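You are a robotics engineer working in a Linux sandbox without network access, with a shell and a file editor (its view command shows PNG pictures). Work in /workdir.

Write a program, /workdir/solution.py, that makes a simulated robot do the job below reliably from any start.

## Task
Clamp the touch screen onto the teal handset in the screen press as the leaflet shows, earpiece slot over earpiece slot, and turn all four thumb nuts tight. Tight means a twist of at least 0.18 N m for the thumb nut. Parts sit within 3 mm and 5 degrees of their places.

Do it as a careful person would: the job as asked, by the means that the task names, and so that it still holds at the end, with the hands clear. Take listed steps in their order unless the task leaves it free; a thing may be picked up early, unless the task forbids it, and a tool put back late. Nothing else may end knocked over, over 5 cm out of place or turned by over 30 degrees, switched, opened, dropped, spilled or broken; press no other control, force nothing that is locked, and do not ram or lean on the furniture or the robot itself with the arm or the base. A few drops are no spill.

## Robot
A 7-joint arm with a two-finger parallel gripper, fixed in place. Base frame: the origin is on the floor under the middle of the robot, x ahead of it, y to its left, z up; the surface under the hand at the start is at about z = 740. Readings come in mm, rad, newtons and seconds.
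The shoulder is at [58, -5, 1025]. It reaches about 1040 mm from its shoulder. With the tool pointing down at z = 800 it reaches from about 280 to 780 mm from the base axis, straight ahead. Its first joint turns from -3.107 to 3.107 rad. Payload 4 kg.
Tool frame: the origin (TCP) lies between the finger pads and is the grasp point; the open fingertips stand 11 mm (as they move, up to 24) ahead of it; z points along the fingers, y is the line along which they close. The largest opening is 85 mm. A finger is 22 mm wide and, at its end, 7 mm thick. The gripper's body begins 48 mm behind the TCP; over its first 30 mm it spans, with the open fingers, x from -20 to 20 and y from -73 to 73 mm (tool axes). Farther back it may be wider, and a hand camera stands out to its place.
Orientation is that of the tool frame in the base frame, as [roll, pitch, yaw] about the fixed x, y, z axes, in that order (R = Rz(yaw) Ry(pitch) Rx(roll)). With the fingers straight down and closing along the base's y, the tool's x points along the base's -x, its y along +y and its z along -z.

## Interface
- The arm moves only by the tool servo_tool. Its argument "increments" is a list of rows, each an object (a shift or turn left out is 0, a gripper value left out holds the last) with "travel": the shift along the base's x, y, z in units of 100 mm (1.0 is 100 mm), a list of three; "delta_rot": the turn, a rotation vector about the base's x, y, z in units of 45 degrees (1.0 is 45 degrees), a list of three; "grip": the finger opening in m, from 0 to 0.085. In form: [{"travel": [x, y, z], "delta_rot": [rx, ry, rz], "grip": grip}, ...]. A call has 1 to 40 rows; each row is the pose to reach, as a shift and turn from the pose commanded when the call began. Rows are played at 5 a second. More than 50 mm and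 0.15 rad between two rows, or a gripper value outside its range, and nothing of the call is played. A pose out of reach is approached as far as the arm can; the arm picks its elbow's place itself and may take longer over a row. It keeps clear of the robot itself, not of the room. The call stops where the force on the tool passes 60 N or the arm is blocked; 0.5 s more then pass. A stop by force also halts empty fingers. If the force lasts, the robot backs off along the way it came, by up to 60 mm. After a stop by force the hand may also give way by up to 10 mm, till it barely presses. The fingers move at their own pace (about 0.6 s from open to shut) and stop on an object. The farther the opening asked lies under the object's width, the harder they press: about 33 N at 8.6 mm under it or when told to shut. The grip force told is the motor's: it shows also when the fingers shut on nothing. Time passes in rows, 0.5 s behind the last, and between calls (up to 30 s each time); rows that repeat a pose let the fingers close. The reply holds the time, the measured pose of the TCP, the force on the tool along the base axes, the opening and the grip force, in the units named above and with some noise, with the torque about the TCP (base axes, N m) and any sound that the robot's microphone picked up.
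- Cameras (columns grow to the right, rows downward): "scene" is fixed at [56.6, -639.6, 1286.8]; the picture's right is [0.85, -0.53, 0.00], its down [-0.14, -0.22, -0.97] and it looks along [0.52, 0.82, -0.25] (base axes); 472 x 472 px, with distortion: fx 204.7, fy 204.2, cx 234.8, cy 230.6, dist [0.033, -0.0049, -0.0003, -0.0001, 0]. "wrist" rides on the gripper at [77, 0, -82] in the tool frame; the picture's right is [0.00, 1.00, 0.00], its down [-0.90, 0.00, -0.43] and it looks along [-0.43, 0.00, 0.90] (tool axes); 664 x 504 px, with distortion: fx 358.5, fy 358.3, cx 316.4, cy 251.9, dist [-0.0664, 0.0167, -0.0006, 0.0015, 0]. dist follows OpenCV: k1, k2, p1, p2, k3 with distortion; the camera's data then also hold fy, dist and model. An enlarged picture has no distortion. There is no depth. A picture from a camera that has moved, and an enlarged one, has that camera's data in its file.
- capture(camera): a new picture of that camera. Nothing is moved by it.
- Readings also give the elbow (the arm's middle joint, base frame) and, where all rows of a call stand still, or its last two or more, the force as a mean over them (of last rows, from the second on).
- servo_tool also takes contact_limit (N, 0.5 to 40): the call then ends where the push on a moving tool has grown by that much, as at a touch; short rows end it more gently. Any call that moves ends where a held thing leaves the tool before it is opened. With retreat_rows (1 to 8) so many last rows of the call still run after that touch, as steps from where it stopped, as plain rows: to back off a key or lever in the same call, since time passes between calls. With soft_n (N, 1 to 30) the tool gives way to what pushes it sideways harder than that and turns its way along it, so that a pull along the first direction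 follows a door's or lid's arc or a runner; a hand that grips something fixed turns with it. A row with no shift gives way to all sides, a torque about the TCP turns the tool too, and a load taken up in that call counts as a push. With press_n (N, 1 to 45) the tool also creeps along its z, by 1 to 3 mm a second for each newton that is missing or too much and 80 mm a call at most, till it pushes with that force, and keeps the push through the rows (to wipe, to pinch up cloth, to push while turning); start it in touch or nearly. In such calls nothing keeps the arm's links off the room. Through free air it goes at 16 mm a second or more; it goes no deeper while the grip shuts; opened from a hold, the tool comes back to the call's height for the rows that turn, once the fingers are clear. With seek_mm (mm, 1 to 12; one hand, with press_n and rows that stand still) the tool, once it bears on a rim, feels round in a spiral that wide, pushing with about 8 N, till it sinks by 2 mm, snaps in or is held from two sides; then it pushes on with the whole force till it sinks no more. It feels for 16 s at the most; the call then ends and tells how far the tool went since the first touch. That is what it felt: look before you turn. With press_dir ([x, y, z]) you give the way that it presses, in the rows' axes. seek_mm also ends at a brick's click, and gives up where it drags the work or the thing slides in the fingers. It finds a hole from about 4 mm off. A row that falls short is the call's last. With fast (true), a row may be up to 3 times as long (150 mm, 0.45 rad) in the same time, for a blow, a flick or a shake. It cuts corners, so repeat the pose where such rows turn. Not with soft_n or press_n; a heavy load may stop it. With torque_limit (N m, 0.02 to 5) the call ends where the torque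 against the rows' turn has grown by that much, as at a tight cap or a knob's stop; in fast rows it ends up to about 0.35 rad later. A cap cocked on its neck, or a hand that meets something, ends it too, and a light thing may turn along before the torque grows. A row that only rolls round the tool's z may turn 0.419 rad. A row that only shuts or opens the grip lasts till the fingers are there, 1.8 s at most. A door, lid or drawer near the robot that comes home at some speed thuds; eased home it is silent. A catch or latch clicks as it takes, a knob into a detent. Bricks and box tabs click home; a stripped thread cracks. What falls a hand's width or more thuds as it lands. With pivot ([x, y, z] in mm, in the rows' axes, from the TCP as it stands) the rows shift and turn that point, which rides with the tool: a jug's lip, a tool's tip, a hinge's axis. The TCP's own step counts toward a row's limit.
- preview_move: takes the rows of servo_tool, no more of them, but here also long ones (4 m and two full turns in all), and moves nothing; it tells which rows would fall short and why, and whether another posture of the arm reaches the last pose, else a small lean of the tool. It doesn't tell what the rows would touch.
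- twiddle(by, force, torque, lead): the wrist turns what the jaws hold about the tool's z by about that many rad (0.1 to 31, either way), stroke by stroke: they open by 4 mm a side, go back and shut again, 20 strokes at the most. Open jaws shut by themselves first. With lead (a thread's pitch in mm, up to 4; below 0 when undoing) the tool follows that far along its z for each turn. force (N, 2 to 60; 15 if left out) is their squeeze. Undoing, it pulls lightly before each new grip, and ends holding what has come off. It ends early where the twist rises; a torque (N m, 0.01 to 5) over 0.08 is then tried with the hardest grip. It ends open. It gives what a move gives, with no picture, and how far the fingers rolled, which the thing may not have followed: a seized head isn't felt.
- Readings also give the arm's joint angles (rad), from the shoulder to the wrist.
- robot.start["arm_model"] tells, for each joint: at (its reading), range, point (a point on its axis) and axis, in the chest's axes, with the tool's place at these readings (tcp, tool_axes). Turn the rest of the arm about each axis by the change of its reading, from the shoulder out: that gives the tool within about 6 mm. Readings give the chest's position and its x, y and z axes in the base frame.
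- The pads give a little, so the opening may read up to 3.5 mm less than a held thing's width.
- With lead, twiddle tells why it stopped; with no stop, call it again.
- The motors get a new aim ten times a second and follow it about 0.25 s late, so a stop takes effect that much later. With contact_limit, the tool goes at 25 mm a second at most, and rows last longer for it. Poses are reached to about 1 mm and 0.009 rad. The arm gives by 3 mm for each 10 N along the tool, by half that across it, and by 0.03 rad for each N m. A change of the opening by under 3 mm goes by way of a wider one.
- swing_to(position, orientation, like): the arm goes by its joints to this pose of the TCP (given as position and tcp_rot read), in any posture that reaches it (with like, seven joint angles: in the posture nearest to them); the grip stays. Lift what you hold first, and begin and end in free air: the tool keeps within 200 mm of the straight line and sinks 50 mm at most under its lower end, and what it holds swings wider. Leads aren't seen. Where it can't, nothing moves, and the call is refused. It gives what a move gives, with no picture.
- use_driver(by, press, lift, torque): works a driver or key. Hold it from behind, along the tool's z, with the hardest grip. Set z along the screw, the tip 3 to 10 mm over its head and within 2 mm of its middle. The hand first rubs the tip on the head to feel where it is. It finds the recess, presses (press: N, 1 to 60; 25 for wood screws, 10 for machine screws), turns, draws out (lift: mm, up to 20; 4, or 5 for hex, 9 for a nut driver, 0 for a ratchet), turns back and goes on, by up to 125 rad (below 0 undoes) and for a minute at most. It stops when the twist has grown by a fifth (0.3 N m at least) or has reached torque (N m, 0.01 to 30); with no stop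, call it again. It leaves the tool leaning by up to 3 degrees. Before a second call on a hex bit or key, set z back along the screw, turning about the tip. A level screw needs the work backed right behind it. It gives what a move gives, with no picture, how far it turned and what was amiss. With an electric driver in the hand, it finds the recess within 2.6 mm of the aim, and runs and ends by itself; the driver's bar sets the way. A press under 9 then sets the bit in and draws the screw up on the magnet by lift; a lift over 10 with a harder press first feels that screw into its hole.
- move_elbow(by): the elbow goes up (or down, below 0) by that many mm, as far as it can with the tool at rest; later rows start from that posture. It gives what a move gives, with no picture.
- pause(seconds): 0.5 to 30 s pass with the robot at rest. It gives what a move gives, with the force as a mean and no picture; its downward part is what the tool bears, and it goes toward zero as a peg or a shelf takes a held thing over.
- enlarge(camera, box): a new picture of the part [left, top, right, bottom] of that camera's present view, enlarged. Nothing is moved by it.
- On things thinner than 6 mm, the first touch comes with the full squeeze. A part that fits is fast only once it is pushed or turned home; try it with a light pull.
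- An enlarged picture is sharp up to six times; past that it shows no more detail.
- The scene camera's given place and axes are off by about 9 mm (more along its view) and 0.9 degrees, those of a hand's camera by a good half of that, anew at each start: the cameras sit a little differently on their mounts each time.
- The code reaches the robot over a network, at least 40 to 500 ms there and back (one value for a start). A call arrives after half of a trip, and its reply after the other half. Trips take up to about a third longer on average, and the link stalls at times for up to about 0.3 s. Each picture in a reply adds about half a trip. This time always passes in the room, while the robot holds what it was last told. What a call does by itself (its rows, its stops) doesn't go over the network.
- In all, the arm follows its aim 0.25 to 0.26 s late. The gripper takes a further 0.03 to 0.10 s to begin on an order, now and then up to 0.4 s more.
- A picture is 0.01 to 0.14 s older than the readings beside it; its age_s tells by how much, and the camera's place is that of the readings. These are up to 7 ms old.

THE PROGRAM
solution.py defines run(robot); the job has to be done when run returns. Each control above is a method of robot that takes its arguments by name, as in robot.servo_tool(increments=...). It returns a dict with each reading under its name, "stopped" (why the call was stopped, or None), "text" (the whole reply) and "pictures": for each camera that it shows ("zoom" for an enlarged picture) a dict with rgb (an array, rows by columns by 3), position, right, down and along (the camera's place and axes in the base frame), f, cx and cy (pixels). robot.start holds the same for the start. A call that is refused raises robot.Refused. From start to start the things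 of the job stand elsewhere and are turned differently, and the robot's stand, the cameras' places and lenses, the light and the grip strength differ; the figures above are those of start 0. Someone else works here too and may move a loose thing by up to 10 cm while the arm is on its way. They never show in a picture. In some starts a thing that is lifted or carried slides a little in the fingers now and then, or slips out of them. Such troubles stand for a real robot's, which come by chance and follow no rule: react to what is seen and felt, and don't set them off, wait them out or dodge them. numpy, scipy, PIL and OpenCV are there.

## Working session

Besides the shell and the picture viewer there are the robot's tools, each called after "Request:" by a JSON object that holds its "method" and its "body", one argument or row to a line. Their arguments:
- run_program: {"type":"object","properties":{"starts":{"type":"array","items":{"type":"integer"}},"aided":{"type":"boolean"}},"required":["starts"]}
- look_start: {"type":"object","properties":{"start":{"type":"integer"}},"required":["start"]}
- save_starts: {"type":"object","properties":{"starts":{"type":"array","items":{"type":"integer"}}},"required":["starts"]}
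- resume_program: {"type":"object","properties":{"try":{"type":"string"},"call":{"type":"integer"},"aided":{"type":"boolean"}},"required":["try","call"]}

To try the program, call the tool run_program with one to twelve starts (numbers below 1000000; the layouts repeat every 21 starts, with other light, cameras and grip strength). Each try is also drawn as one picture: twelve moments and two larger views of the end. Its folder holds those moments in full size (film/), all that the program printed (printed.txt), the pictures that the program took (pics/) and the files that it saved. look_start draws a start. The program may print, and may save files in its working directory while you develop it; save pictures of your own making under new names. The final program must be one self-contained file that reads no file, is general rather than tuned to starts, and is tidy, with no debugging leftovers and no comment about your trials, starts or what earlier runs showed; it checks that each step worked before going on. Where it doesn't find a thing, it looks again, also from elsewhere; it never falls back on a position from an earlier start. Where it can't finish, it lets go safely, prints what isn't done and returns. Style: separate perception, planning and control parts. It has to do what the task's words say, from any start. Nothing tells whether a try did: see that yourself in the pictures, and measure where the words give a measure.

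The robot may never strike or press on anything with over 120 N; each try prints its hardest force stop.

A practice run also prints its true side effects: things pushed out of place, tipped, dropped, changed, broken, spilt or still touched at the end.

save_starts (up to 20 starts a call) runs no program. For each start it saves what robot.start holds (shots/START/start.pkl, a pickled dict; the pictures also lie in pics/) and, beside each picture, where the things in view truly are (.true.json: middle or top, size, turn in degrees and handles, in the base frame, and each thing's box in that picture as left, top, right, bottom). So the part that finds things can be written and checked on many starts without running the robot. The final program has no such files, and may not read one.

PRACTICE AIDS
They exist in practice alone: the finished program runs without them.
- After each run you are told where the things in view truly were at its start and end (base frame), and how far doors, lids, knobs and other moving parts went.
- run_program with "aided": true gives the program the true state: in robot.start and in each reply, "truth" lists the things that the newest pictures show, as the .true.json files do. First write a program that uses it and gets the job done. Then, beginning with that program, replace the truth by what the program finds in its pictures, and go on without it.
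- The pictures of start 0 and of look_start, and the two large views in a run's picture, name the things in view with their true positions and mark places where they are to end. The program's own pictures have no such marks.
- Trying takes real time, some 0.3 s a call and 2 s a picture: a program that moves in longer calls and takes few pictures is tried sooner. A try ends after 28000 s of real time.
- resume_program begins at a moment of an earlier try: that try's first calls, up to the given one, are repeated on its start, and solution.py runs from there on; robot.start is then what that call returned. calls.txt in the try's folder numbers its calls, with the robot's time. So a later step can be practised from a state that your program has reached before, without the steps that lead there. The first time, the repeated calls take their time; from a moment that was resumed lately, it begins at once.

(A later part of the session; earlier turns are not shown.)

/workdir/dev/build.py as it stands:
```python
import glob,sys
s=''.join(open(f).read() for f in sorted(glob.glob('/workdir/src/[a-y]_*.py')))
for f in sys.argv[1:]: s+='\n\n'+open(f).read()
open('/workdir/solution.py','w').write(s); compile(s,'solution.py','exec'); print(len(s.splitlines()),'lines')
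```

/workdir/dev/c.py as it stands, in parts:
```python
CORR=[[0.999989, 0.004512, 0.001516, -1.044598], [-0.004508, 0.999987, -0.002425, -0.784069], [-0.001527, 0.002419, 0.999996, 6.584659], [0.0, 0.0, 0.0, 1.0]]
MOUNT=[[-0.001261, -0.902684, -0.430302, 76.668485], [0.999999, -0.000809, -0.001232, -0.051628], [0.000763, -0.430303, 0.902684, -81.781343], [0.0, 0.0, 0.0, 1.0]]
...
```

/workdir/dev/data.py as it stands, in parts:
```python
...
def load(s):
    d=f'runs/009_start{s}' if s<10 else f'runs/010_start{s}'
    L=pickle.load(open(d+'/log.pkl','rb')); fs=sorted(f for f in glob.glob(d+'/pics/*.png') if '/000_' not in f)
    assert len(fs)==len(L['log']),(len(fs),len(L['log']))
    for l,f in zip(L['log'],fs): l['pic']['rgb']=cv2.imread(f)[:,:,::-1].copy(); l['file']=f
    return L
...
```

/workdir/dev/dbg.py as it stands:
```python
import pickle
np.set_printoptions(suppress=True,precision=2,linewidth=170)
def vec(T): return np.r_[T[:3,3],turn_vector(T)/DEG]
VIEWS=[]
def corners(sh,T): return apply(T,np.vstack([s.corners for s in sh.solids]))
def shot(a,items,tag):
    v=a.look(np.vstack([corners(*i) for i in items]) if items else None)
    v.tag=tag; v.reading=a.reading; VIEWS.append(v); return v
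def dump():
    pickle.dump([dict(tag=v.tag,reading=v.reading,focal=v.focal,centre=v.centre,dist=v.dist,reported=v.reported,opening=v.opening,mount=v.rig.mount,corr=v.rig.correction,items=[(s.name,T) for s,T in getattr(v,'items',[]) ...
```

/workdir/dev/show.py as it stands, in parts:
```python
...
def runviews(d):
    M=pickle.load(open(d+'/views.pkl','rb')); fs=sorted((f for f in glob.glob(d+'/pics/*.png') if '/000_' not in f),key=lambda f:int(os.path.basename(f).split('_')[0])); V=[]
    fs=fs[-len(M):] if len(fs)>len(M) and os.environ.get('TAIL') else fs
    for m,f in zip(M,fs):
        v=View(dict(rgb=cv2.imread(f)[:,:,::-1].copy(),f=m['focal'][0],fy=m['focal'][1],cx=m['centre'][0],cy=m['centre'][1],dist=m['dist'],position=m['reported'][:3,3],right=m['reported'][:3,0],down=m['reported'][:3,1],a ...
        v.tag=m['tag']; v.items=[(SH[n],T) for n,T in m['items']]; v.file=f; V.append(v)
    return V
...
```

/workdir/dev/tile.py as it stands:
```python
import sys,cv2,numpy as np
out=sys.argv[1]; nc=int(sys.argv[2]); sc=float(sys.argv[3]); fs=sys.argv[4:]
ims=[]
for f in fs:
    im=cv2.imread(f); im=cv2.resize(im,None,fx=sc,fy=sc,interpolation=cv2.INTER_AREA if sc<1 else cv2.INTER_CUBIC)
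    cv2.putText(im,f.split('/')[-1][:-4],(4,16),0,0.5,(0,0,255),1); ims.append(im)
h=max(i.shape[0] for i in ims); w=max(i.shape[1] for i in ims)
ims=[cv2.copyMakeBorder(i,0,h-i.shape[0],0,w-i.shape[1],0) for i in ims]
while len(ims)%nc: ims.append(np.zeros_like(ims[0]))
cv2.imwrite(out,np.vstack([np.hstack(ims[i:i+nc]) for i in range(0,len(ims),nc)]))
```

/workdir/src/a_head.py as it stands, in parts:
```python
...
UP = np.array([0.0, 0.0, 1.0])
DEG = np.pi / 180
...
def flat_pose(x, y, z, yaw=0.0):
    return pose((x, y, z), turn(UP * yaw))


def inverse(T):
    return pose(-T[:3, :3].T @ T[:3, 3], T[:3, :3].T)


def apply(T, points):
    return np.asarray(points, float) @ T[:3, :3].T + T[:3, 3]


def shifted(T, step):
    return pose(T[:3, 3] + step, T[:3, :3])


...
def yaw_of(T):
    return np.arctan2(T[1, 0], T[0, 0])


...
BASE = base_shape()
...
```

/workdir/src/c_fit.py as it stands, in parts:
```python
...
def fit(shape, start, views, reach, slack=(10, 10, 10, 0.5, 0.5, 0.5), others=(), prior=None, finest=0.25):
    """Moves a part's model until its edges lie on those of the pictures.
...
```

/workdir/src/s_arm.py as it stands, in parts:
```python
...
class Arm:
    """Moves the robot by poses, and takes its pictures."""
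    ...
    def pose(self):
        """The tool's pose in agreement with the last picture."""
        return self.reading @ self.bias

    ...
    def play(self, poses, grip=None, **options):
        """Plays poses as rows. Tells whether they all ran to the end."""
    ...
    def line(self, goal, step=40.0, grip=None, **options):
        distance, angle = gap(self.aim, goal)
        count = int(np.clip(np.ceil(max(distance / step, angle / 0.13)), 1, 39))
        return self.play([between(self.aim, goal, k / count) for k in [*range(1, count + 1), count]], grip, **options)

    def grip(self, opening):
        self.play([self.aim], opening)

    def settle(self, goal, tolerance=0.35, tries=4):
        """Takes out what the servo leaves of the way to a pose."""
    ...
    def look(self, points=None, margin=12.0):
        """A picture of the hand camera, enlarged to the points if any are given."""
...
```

View /workdir/view/a.png

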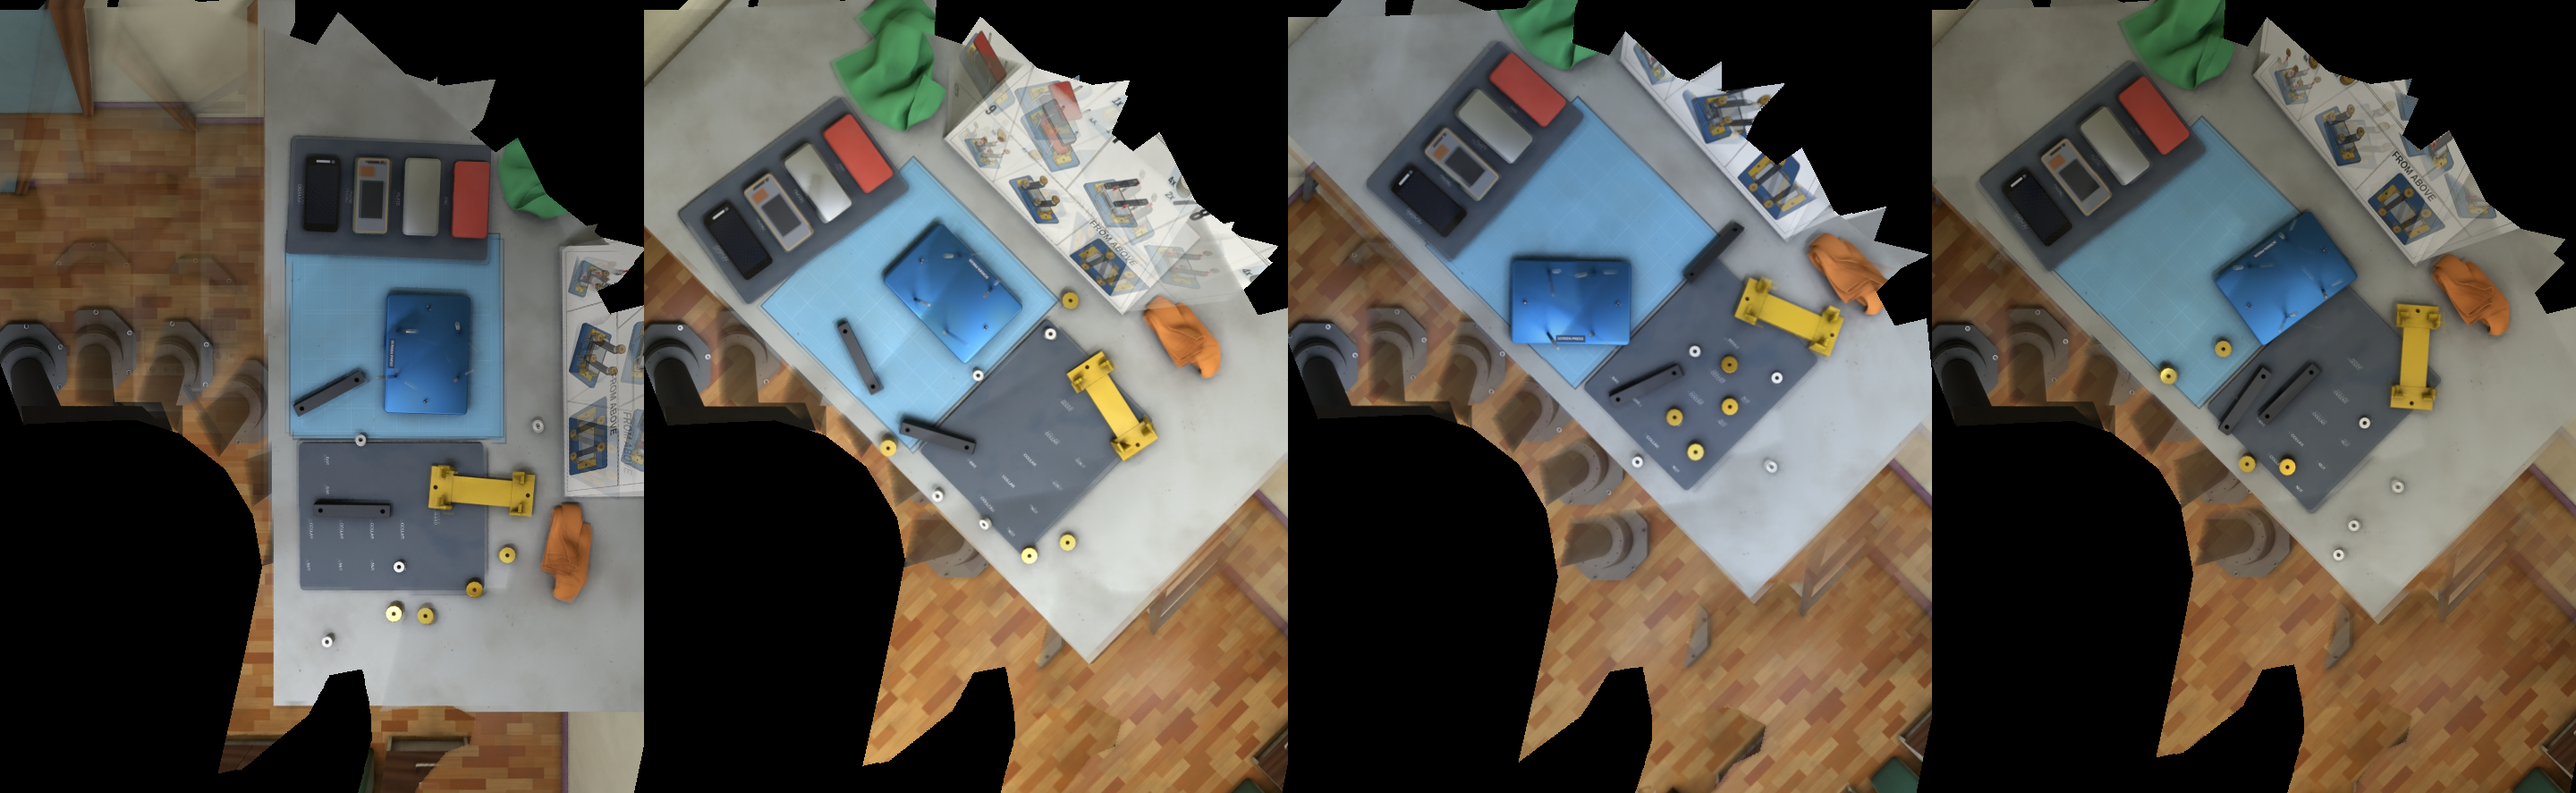

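View /workdir/view/b.png

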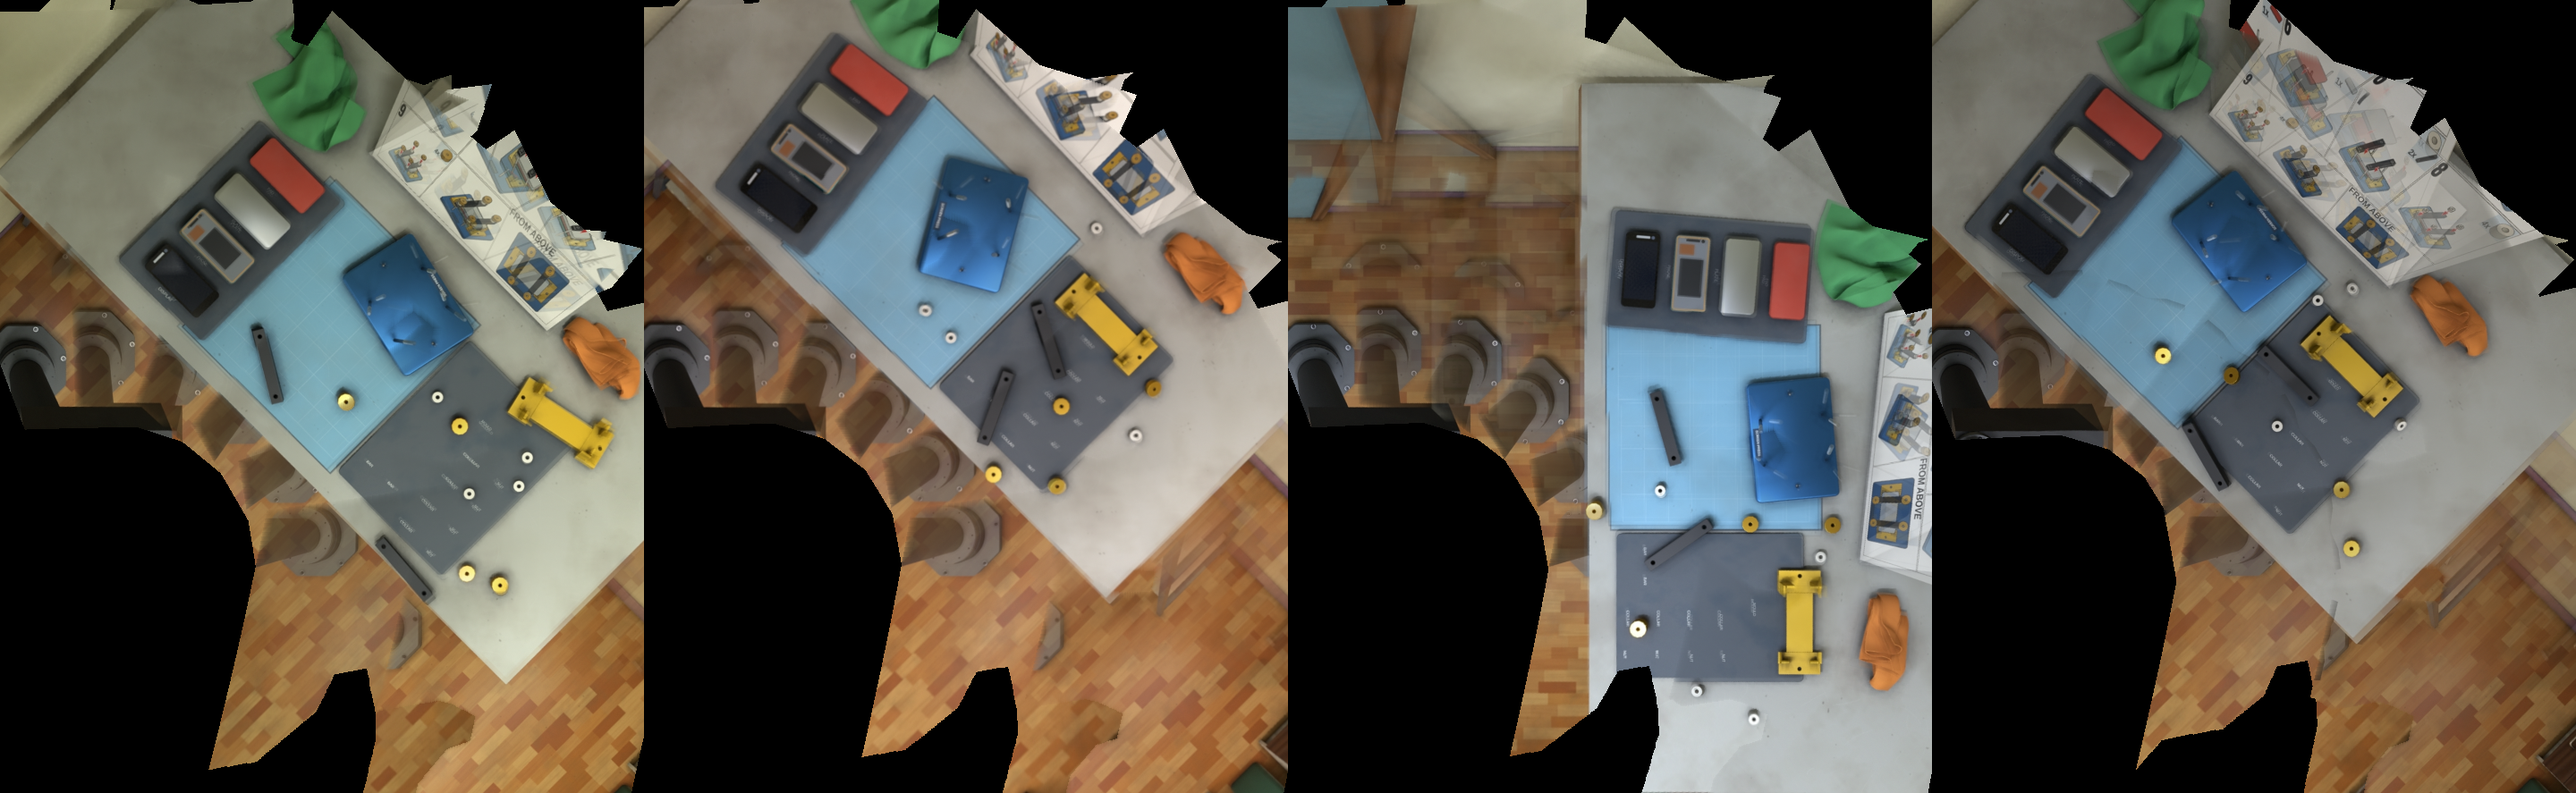

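```bash
cd /workdir && tail -22 runs/011_start2/calls.txt | cut -c1-220; grep -n "nut seen" -A 22 runs/011_start2/printed.txt | cut -c1-250; cat dev/c.py | cut -c1-600
```

```text
256 283.0 s servo_tool
257 284.0 s servo_tool
258 284.1 s enlarge
259 285.6 s servo_tool
260 288.4 s servo_tool
261 289.3 s servo_tool
262 289.4 s enlarge
263 289.6 s enlarge
264 290.7 s servo_tool
265 291.7 s servo_tool
266 292.7 s servo_tool
267 293.7 s servo_tool
268 294.8 s servo_tool
269 295.0 s enlarge
270 316.8 s twiddle
271 316.9 s enlarge
272 388.8 s twiddle
273 388.8 s enlarge
274 459.8 s twiddle
275 459.9 s enlarge
276 531.1 s twiddle
277 531.2 s enlarge
138:nut seen [ 277.78  196.65  741.19   -3.26    4.69 -133.15] sup 0.64
139-  hover [ 0.38  0.88  0.06 -0.06 -0.3   1.36] sup 0.67
140-  err [-1.63  0.33 -0.03  0.35  0.32  0.02]
141-  settled [-0.21  0.27  0.37 -0.06  0.04  0.02]
142-    gripped t 284.0 pos [278.43 195.44 765.69] F [0.14 0.02 0.34] M [0.02, 0.04, -0.01] w 28.4 gf 33.3 None {"joints allow a turn about the tool's z of": [4.538, -4.189]}
143-  in hand [-0.05  0.13  0.18 -0.33 -0.52 -0.17] sup 0.62 148
144-    over t 289.3 pos [324.49 448.81 869.31] F [0.4 0.1 0.3] M [-0.01, 0.01, 0.03] w 28.4 gf 33.5 None {"joints allow a turn about the tool's z of": [4.014, -3.491]}
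145-  in hand free [ 2.28  0.2  -2.18  0.02 -0.77 -2.07] sup 0.67 147
146-  in hand [ 0.18  0.34 -0.01 -0.2   0.36 -2.04] sup 0.63
147-  base [ 0.58 -0.2   0.04 -0.03  0.03 -0.05] sup 0.60 234
148-  err [ 1.42 -0.2   0.74  0.13 -0.14 -0.31]
149-  settled [-0.27  0.02  0.04 -0.33  0.03  0.21]
150-    entry t 293.7 pos [323.68 448.17 846.83] F [-0.7  0.9 -0.7] M [-0.01, 0.01, 0.04] w 28.4 gf 33.4 None {"joints allow a turn about the tool's z of": [4.189, -3.491]}
151-    down t 294.8 pos [322.98 449.17 843.83] F [-0.4 -0.4  0.2] M [-0.01, -0.01, 0.0] w 28.4 gf 33.6 stopped in row 3: the force on the tool changed by as much a {"joints allow a turn about the tool's z of": [4.189, -3.491], 'stopped in row 3': "t
152-  short [ 0.55 -0.84 -6.97 -0.33  0.03  0.21]
153-    twiddle t 316.8 pos [323.47 447.88 843.05] F [0.11 0.21 0.04] M [0.01, -0.01, 0.04] w 41.7 gf 0.1 None {'fingers rolled': 6.283, 'strokes': 3}
154-clock: 316.8
155-position: [323.2, 448.0, 843.2]
156-tcp_rot: [-3.135, 0.005, -1.812]
157-ft_force: [-0.4, 0.2, -0.5]
158-mean force: [0.11, 0.21, 0.04]
159-torque: [0.01, -0.01, 0.04]
160-width: 41.7
CORR=[[0.999989, 0.004512, 0.001516, -1.044598], [-0.004508, 0.999987, -0.002425, -0.784069], [-0.001527, 0.002419, 0.999996, 6.584659], [0.0, 0.0, 0.0, 1.0]]
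MOUNT=[[-0.001261, -0.902684, -0.430302, 76.668485], [0.999999, -0.000809, -0.001232, -0.051628], [0.000763, -0.430303, 0.902684, -81.781343], [0.0, 0.0, 0.0, 1.0]]
THINGS=[('thumb nut', 279.0, 197.0, 740.0, -133.0), ('nylon collar', 360.0, 115.0, 740.0, 77.0), ('clamp bar', 362.0, 215.0, 745.0, 163.0), ('clamp bar', 230.0, 347.0, 740.0, 117.0), ('nylon collar', 431.0, 318.0, 740.0, -134.0), ('thumb nut', 581.0, 39.0, 740.0, -29.0), ('touch screen', 28.0, 545.0, 753.0, -54.0), ('press base', 388.0, 457.0, 740.0, 134.0), ('glued teal handset', 95.0, 594.0, 753.0, -54.0), ('nylon collar', 552.0, 390.0, 745.0, 121.0), ('pressure plate', 162.0, 643.0, 753.0, -54.0), ('alignment mould', 656.0, 269.0, 745.0, 123.0), ('thumb nut', 586.0, 446.0, 740.0, 11.0), ('s
```

```bash
cd /workdir && python3 - <<'E' > dev/c3.py
import sys; sys.path.insert(0,'dev')
from show import *
V=runviews('runs/011_start2')
v=[v for v in V if v.tag=='base'][-1]
print('B0=',v.items[0][1].round(5).tolist()); print('H0=',(inverse(v.tool)@v.items[1][1]).round(5).tolist())
E
cat > dev/x3.py <<'E'
def st(a,tag): 
    s=a.state; print('%-8s'%tag,'t',s['clock'],'pos',a.pose[:3,3],'yaw %.3f j7 %.2f'%(yaw_of(a.pose),s['joint angles'][6]),'F',a.force,'M',s['torque'],'w',s['width'],'gf',s['gripper_force'],s['stopped'] and s['stopped'][:90],{k:v for k,v in s.items() if k not in('position','tcp_rot','ft_force','mean force','torque','width','gripper_force','joint angles','elbow','clock','stopped','text','truth','pictures','chest position','chest axes') and 'allow' not in k and 'stopped' not in k})
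def run(robot):
    print(list(robot.start), list(robot.start.get('pictures',{})))
    s=robot.pause(seconds=0.5); s['pictures']=robot.capture(camera='wrist')['pictures']; robot.start=s
    a=Arm(robot); a.rig.correction=np.array(CORR); a.rig.mount=np.array(MOUNT); a.look(); a.aim=a.pose
    B=np.array(B0); H=np.array(H0); axis=apply(B,(38,52,0)); st(a,'start')
    N=a.pose@H; G=inverse(H); y0=yaw_of(N); z=N[2,3]
    def at(angle,z): return flat_pose(axis[0],axis[1],z,y0+angle)@G
    def roll(u,v,z0,z1,step=0.4,**k):
        n=int(np.ceil(abs(v-u)/step)); return a.play([at(u+(v-u)*i/n,z0+(z1-z0)*i/n) for i in [*range(1,n+1),n,n]],**k)
    a.settle(at(0,z+1)); st(a,'settled')
    a.line(at(0,z-5),step=1,contact_limit=6); st(a,'touch'); z=(a.pose@H)[2,3]; print('nut z',z-740)
    a.play([at(0,z-2)]*3); st(a,'press')
    j=a.state['joint angles'][6]; lo=-(j+2.7); hi=2.7-j
    try: roll(0,lo,z-2,z-2.5)
    except robot.Refused as e: print('refused',e); roll(0,lo,z-2,z-2.5,0.14)
    st(a,'first'); z-=2.5
    a.play([at(lo,z+3)]*3); st(a,'pull'); a.play([at(lo,z+1)]*3); st(a,'back'); z+=1
    pos=lo; total=-lo
    for k in range(10):
        a.grip(38); span=300*DEG+(15*DEG if k==0 else 0)
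        roll(pos,pos+span,z,z); pos+=span; st(a,'rolled'); a.settle(at(pos,z)); a.grip(22); st(a,'shut')
        ok=roll(pos,pos-300*DEG,z,z-0.83,torque_limit=0.08); st(a,'stroke'); z-=0.83
        if not ok: 
            now=pos-((pos-(yaw_of(a.pose@H)-y0))%(2*np.pi)); total+=pos-now; pos=now; break
        pos-=300*DEG; total+=300*DEG
    print('total',total,'z',z-740)
    a.play([a.aim]*3); st(a,'rest'); shot(a,[(BASE,B)],'seat')
    a.grip(38); roll(pos,pos+120*DEG,z,z); pos+=120*DEG; a.grip(0); st(a,'hard')
    for k in range(24):
        roll(pos,pos-0.06,z,z); pos-=0.06; st(a,'step%d'%k)
        if k%4==3:
            v=shot(a,[(BASE,B)],'seat'); f=fit(BASE,B,[v],3,(5,5,.1,.002,.002,.1)); print('   base',vec(inverse(B)@f.T),'%.2f'%f.support)
        if abs(a.state['torque'][2])>0.45: break
    a.grip(40); a.line(shifted(a.aim,UP*60)); dump()
E
python3 dev/build.py dev/c.py dev/c3.py dev/dbg.py dev/x3.py
```

```text
791 lines
```

Request:
{"method": "resume_program", "body": {
  "try": "011_start2",
  "call": 269,
  "aided": true
}}

```text
start 2: the program ran to its end; ended at 494 s after 109 calls; force stops 0; side effects: none; picture: runs/013_start2/film.png
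truly, at the start (base frame, mm): press base middle [388.0, 457.0, 779.0], turned 134.0 degrees; alignment mould middle [656.0, 269.0, 759.0], turned 123.0 degrees; glued teal handset middle [95.0, 594.0, 756.0], turned -54.0 degrees; touch screen middle [28.0, 545.0, 754.0], turned -54.0 degrees; silicone pad middle [229.0, 692.0, 756.0], turned -54.0 degrees; pressure plate middle [162.0, 643.0, 758.0], turned -54.0 degrees; clamp bar middle [230.0, 347.0, 746.0], turned 27.0 degrees; clamp bar middle [362.0, 215.0, 751.0], turned 73.0 degrees; nylon collar middle [360.0, 115.0, 744.0], turned 77.0 degrees; nylon collar middle [441.0, 71.0, 748.0], turned 15.0 degrees; nylon collar middle [431.0, 318.0, 744.0], turned -134.0 degrees; nylon collar middle [552.0, 390.0, 749.0], turned 121.0 degrees; thumb nut middle [279.0, 197.0, 746.0], turned -133.0 degrees; thumb nut middle [516.0, 17.0, 747.0], turned 167.0 degrees; thumb nut middle [586.0, 446.0, 746.0], turned 11.0 degrees; thumb nut middle [581.0, 39.0, 746.0], turned -29.0 degrees
truly, at the end (base frame, mm): press base middle [387.0, 457.0, 779.0], turned 134.0 degrees; alignment mould middle [387.0, 457.0, 770.0], turned -46.0 degrees; glued teal handset middle [387.0, 457.0, 767.0], turned 133.0 degrees; touch screen middle [24.0, 542.0, 754.0], turned -54.0 degrees; silicone pad middle [387.0, 457.0, 774.0], turned -46.0 degrees; pressure plate middle [387.0, 457.0, 782.0], turned -46.0 degrees; clamp bar middle [413.0, 430.0, 793.0], turned -46.0 degrees; clamp bar middle [360.0, 484.0, 794.0], turned 133.0 degrees; nylon collar middle [323.0, 448.0, 802.0], turned 116.0 degrees; nylon collar middle [441.0, 71.0, 748.0], turned 15.0 degrees; thumb nut middle [323.0, 449.0, 813.0], turned -104.0 degrees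; thumb nut middle [516.0, 17.0, 747.0], turned 167.0 degrees; thumb nut middle [581.0, 39.0, 746.0], turned -29.0 degrees; layer parts board middle [123.0, 614.0, 746.0], turned -54.0 degrees; leaflet middle [592.0, 640.0, 873.0], turned -45.0 degrees; clamp parts board middle [527.0, 216.0, 742.0], turned -45.0 degrees
 -0.01, 0.01] w 26.0 gf 43.1 None {}
step7    t 471.8 pos [323.43 448.75 831.94] yaw 0.292 j7 -0.91 F [-0.22  0.17  0.14] M [0.01, 0.0, 0.0] w 26.0 gf 42.8 None {}
   base [ 0.53  1.21 -0.04 -0.07  0.01 -0.26] 0.39
step8    t 473.2 pos [323.3  448.73 832.1 ] yaw 0.239 j7 -0.95 F [ 0.68 -0.28 -0.09] M [0.01, -0.01, -0.03] w 26.0 gf 42.3 None {}
step9    t 474.3 pos [323.28 448.72 832.1 ] yaw 0.176 j7 -1.00 F [-0.61 -0.18 -0.27] M [-0.01, 0.0, 0.0] w 26.0 gf 42.8 None {}
step10   t 475.5 pos [323.37 448.62 832.1 ] yaw 0.117 j7 -1.05 F [-0.06 -0.36  0.05] M [0.0, 0.04, -0.01] w 26.0 gf 42.9 None {}
step11   t 476.7 pos [323.36 448.61 832.1 ] yaw 0.054 j7 -1.10 F [-0.07 -0.06 -0.03] M [-0.02, 0.03, 0.0] w 26.0 gf 42.9 None {}
   base [ 0.65  1.2   0.01 -0.04  0.06 -0.29] 0.40
step12   t 478.1 pos [323.25 448.64 832.17] yaw -0.005 j7 -1.15 F [ 0.19 -0.25 -0.08] M [0.02, 0.0, 0.01] w 26.0 gf 42.6 None {}
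step13   t 479.3 pos [323.24 448.65 832.17] yaw -0.065 j7 -1.20 F [-0.3   0.14  0.08] M [0.0, 0.0, 0.02] w 26.0 gf 42.8 None {}
step14   t 480.5 pos [323.23 448.65 832.17] yaw -0.126 j7 -1.25 F [ 0.23 -0.06 -0.33] M [-0.01, 0.03, 0.0] w 26.0 gf 42.8 None {}
step15   t 481.7 pos [323.22 448.66 832.17] yaw -0.187 j7 -1.30 F [-0.04  0.08 -0.08] M [0.0, 0.01, -0.01] w 26.0 gf 42.3 None {}
   base [ 0.85  1.09 -0.03 -0.05  0.05 -0.34] 0.39
step16   t 483.1 pos [323.18 448.68 831.92] yaw -0.241 j7 -1.34 F [-0.04  0.16  0.03] M [0.01, 0.01, 0.03] w 26.0 gf 42.6 None {}
step17   t 484.3 pos [323.17 448.69 831.92] yaw -0.305 j7 -1.40 F [ 0.49  0.18 -0.06] M [-0.05, -0.02, -0.03] w 26.0 gf 42.2 None {}
step18   t 485.4 pos [323.17 448.7  831.92] yaw -0.363 j7 -1.44 F [ 0.12 -0.06 -0.35] M [-0.05, -0.01, 0.02] w 26.0 gf 42.7 None {}
step19   t 486.6 pos [323.17 448.7  831.92] yaw -0.427 j7 -1.49 F [ 0.07 -0.34  0.01] M [-0.06, 0.03, -0.04] w 26.0 gf 43.0 None {}
   base [ 0.51  1.27 -0.05 -0.06  0.08 -0.35] 0.40
step20   t 488.0 pos [323.23 448.33 831.96] yaw -0.488 j7 -1.54 F [-0.03 -0.28 -0.31] M [-0.01, 0.02, -0.02] w 26.0 gf 43.1 None {}
step21   t 489.2 pos [323.2  448.33 831.96] yaw -0.545 j7 -1.58 F [-0.13 -0.16 -0.02] M [0.01, 0.01, 0.0] w 26.0 gf 43.2 None {}
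step22   t 490.4 pos [323.18 448.34 831.96] yaw -0.607 j7 -1.63 F [-0.12 -0.08  0.21] M [0.02, 0.03, 0.02] w 26.0 gf 43.5 None {}
step23   t 491.5 pos [323.16 448.35 831.86] yaw -0.664 j7 -1.68 F [ 0.01 -0.01 -0.23] M [0.02, 0.03, 0.0] w 26.0 gf 42.7 None {}
   base [ 0.68  1.19 -0.02 -0.01  0.04 -0.32] 0.35
```

```bash
cd /workdir && head -45 runs/013_start2/printed.txt | cut -c1-260; ls runs/013_start2/pics | tail -8
```

```text
['stopped', 'text', 'clock', 'position', 'tcp_rot', 'ft_force', 'torque', 'width', 'gripper_force', 'joint angles', 'elbow', 'chest position', 'chest axes', '2.99 times; it has an f, cx and cy of its own', 'truth', 'pictures', 'arm_model'] ['zoom']
start    t 296.1 pos [322.81 449.11 843.57] yaw 1.327 j7 0.20 F [-0.07 -0.08  0.15] M [0.01, 0.01, -0.01] w 28.2 gf 33.8 None {}
settled  t 300.3 pos [324.11 448.61 845.17] yaw 1.323 j7 0.21 F [ 0.  -0.5  0.2] M [-0.02, 0.0, 0.04] w 28.2 gf 33.3 None {}
touch    t 302.6 pos [323.41 448.51 841.67] yaw 1.323 j7 0.21 F [ 0.  -0.3  0.3] M [0.01, 0.02, 0.04] w 28.2 gf 33.2 stopped in row 8: the force on the tool changed by as much as was asked; the commanded pos {}
nut z 76.34745304302248
press    t 303.7 pos [323.41 448.61 841.67] yaw 1.323 j7 0.20 F [-0.33 -0.98  3.74] M [0.06, 0.15, -0.02] w 28.2 gf 33.2 None {}
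first    t 307.0 pos [323.89 448.99 841.17] yaw -1.574 j7 -1.87 F [-2.61 -0.83  4.56] M [0.05, -0.01, 0.01] w 28.2 gf 33.5 None {}
pull     t 308.2 pos [323.89 448.99 841.17] yaw -1.574 j7 -1.88 F [-2.63 -0.2  -1.01] M [0.03, -0.07, -0.02] w 28.2 gf 33.2 None {}
back     t 309.4 pos [323.89 448.99 841.17] yaw -1.576 j7 -1.88 F [-1.72 -0.07  1.94] M [-0.01, -0.01, 0.02] w 28.2 gf 33.1 None {}
rolled   t 315.7 pos [324.39 448.4  840.07] yaw -2.360 j7 2.13 F [ 0.22 -0.16  0.36] M [0.01, 0.01, 0.05] w 37.8 gf 0.0 None {}
shut     t 316.7 pos [323.99 448.8  840.27] yaw -2.360 j7 2.13 F [-0.54  0.62  0.13] M [-0.02, 0.01, 0.03] w 28.0 gf 25.6 None {}
stroke   t 321.8 pos [323.89 449.09 838.87] yaw -1.323 j7 -1.67 F [-2.51 -1.17  0.14] M [0.01, -0.02, -0.02] w 28.0 gf 25.3 None {}
rolled   t 327.9 pos [324.19 448.8  839.57] yaw -2.363 j7 2.12 F [ 0.29 -0.08  0.49] M [-0.02, 0.04, 0.01] w 37.5 gf 0.2 None {}
shut     t 332.8 pos [323.89 448.8  838.67] yaw -2.365 j7 2.12 F [-1.26  0.9  -0.27] M [0.04, 0.04, 0.0] w 26.5 gf 20.6 None {}
stroke   t 338.4 pos [323.69 448.79 837.87] yaw -1.316 j7 -1.66 F [-1.35 -1.75  0.02] M [0.13, -0.03, 0.0] w 25.8 gf 18.7 None {}
rolled   t 344.8 pos [323.79 448.3  837.87] yaw -2.365 j7 2.11 F [ 0.31 -0.42  0.54] M [-0.02, -0.02, 0.01] w 37.9 gf 0.1 None {}
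shut     t 347.7 pos [323.79 448.6  838.97] yaw -2.354 j7 2.13 F [-0.74  0.98  0.48] M [0.01, 0.04, -0.01] w 27.2 gf 24.8 None {}
stroke   t 353.4 pos [323.89 448.79 837.07] yaw -1.319 j7 -1.65 F [-3.09 -0.67  0.19] M [0.02, 0.05, 0.03] w 27.2 gf 22.9 None {}
rolled   t 359.5 pos [324.49 448.4  837.57] yaw -2.367 j7 2.17 F [0.2  0.07 0.24] M [0.01, 0.01, 0.01] w 38.3 gf 0.1 None {}
shut     t 361.0 pos [324.09 448.7  837.77] yaw -2.367 j7 2.16 F [-0.43  1.61  0.21] M [0.01, -0.01, -0.02] w 28.0 gf 24.7 None {}
stroke   t 366.9 pos [323.7  449.29 836.37] yaw -1.319 j7 -1.70 F [-3.03 -0.97  0.1 ] M [0.09, -0.03, -0.01] w 27.6 gf 24.7 None {}
rolled   t 373.0 pos [324.29 448.2  836.57] yaw -2.361 j7 2.13 F [ 0.35 -0.3   0.3 ] M [0.0, 0.0, 0.0] w 37.7 gf 0.1 None {}
shut     t 374.0 pos [323.69 448.5  836.87] yaw -2.360 j7 2.13 F [-1.23  0.44  0.47] M [-0.02, 0.03, -0.03] w 25.9 gf 16.7 None {}
stroke   t 379.1 pos [323.69 448.79 835.67] yaw -1.319 j7 -1.59 F [-2.47 -1.92  0.26] M [0.12, -0.06, 0.01] w 25.9 gf 16.0 None {}
rolled   t 385.2 pos [324.89 448.2  835.57] yaw -2.365 j7 2.14 F [ 0.3  -0.19  0.37] M [0.02, -0.01, 0.01] w 38.6 gf 0.0 None {}
shut     t 390.1 pos [323.59 448.7  837.27] yaw -2.358 j7 2.15 F [-1.15  1.    1.28] M [0.0, 0.02, -0.04] w 27.5 gf 24.8 None {}
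stroke   t 395.8 pos [323.6  448.89 835.77] yaw -1.314 j7 -1.66 F [-2.97 -0.6   2.22] M [0.01, 0.17, -0.02] w 27.5 gf 24.3 None {}
rolled   t 401.9 pos [323.79 448.6  835.07] yaw -2.358 j7 2.11 F [ 0.21 -0.08  0.52] M [0.03, -0.01, 0.03] w 38.4 gf 0.0 None {}
shut     t 407.3 pos [323.59 448.8  836.37] yaw -2.358 j7 2.12 F [-1.29  1.64  0.15] M [-0.01, -0.01, -0.05] w 28.1 gf 25.2 None {}
stroke   t 412.4 pos [323.69 448.79 834.97] yaw -1.321 j7 -1.65 F [-2.69 -0.42  2.53] M [0.01, 0.02, 0.01] w 27.8 gf 25.2 None {}
rolled   t 418.6 pos [324.49 448.2  834.67] yaw -2.363 j7 2.16 F [-0.01 -0.06  0.35] M [0.03, 0.0, 0.01] w 37.9 gf 0.0 None {}
shut     t 419.6 pos [323.59 448.9  834.67] yaw -2.363 j7 2.17 F [-0.8   1.13 -0.01] M [-0.07, -0.07, 0.01] w 25.9 gf 16.7 None {}
stroke   t 425.3 pos [323.29 449.09 833.17] yaw -1.311 j7 -1.66 F [-2.31 -0.7   0.02] M [0.06, 0.0, -0.03] w 25.9 gf 16.3 None {}
rolled   t 431.5 pos [323.69 449.1  833.27] yaw -2.361 j7 2.17 F [ 0.17 -0.2   0.43] M [0.03, 0.0, -0.02] w 37.8 gf 0.1 None {}
shut     t 436.5 pos [323.79 448.9  832.97] yaw -2.362 j7 2.18 F [-0.28  0.46  0.52] M [0.03, -0.03, -0.01] w 27.4 gf 25.1 None {}
stroke   t 441.6 pos [323.49 449.09 831.87] yaw -1.319 j7 -1.62 F [-4.95 -1.66  0.45] M [-0.02, 0.12, 0.02] w 27.4 gf 24.4 None {}
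rolled   t 448.6 pos [324.59 448.1  831.67] yaw -2.360 j7 2.14 F [-0.15 -0.01  0.27] M [-0.01, 0.0, 0.01] w 38.6 gf 0.0 None {}
shut     t 451.5 pos [323.89 448.7  832.47] yaw -2.369 j7 2.12 F [-0.72  0.65  0.2 ] M [0.0, -0.02, 0.02] w 27.6 gf 24.9 None {}
stroke   t 456.6 pos [323.19 449.09 831.17] yaw -1.326 j7 -1.66 F [-0.77 -2.62  0.44] M [0.07, -0.08, 0.03] w 27.6 gf 23.4 None {}
total 55.26387755982989 z 66.54745304302207
rest     t 457.7 pos [323.19 449.09 831.17] yaw -1.326 j7 -1.66 F [-0.86 -2.29 -0.06] M [0.07, -0.12, 0.01] w 27.6 gf 24.1 None {}
hard     t 462.1 pos [323.6  448.81 831.75] yaw 0.775 j7 -0.52 F [0.23 0.05 0.26] M [0.04, 0.0, -0.05] w 26.0 gf 42.8 None {}
step0    t 463.3 pos [323.69 448.77 831.75] yaw 0.714 j7 -0.57 F [ 0.   -0.12  0.09] M [-0.03, -0.02, -0.01] w 26.0 gf 43.1 None {}
step1    t 464.5 pos [323.68 448.73 831.75] yaw 0.651 j7 -0.62 F [0.11 0.29 0.3 ] M [-0.03, -0.05, 0.01] w 26.0 gf 42.9 None {}
step2    t 465.6 pos [323.67 448.7  831.75] yaw 0.595 j7 -0.67 F [0.41 0.02 0.21] M [-0.04, 0.0, 0.0] w 26.0 gf 43.1 None {}
406_wrist.json
406_wrist.png
411_wrist.json
411_wrist.png
416_zoom.json
416_zoom.png
422_zoom.json
422_zoom.png
```

```bash
cd /workdir && ls runs/013_start2/film; python3 dev/tile.py view/a.png 2 1.0 runs/013_start2/film/0[36]*.png runs/013_start2/pics/422_zoom.png runs/013_start2/pics/411_wrist.png; python3 -c "
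import pickle
m=pickle.load(open('shots/0/start.pkl','rb'))['arm_model']
print({k:v for k,v in m.items() if k!='joints'}); [print(j) for j in m.get('joints',[])]"
```

```text
00_0s.png
01_23s.png
02_46s.png
03_79s.png
04_101s.png
05_130s.png
06_164s.png
07_204s.png
08_253s.png
09_333s.png
10_419s.png
11_494s.png
{'at': [-0.32655, 0.41399, -0.93445, 1.55299, 0.33824, 1.34565, 2.49792], 'range': [[-3.05433, 3.05433], [-2.19911, 2.19911], [-3.05433, 3.05433], [0.03491, 2.53073], [-3.05433, 3.05433], [-2.04204, 2.04204], [-3.05433, 3.05433]], 'point': [[60.0, 0.0, -128.4], [58.3, -5.1, 0.0], [136.4, -38.3, 192.6], [213.3, -60.3, 387.3], [372.6, 66.7, 342.9], [455.2, 128.8, 319.3], [455.1, 129.0, 151.9]], 'axis': [[0.0, 0.0, 1.0], [0.3207, 0.9472, 0.0], [-0.381, 0.129, -0.9155], [-0.5068, 0.799, 0.3235], [-0.7799, -0.5849, 0.2227], [-0.6, 0.8, 0.0001], [-0.0004, -0.0004, 1.0]], 'slides': [False, False, False, False, False, False, False], 'tcp': [455.2, 129.0, 9.8], 'tool_axes': [[-1.0, 0.0002, -0.0004], [0.0002, 1.0, 0.0004], [0.0004, 0.0004, -1.0]]}
```

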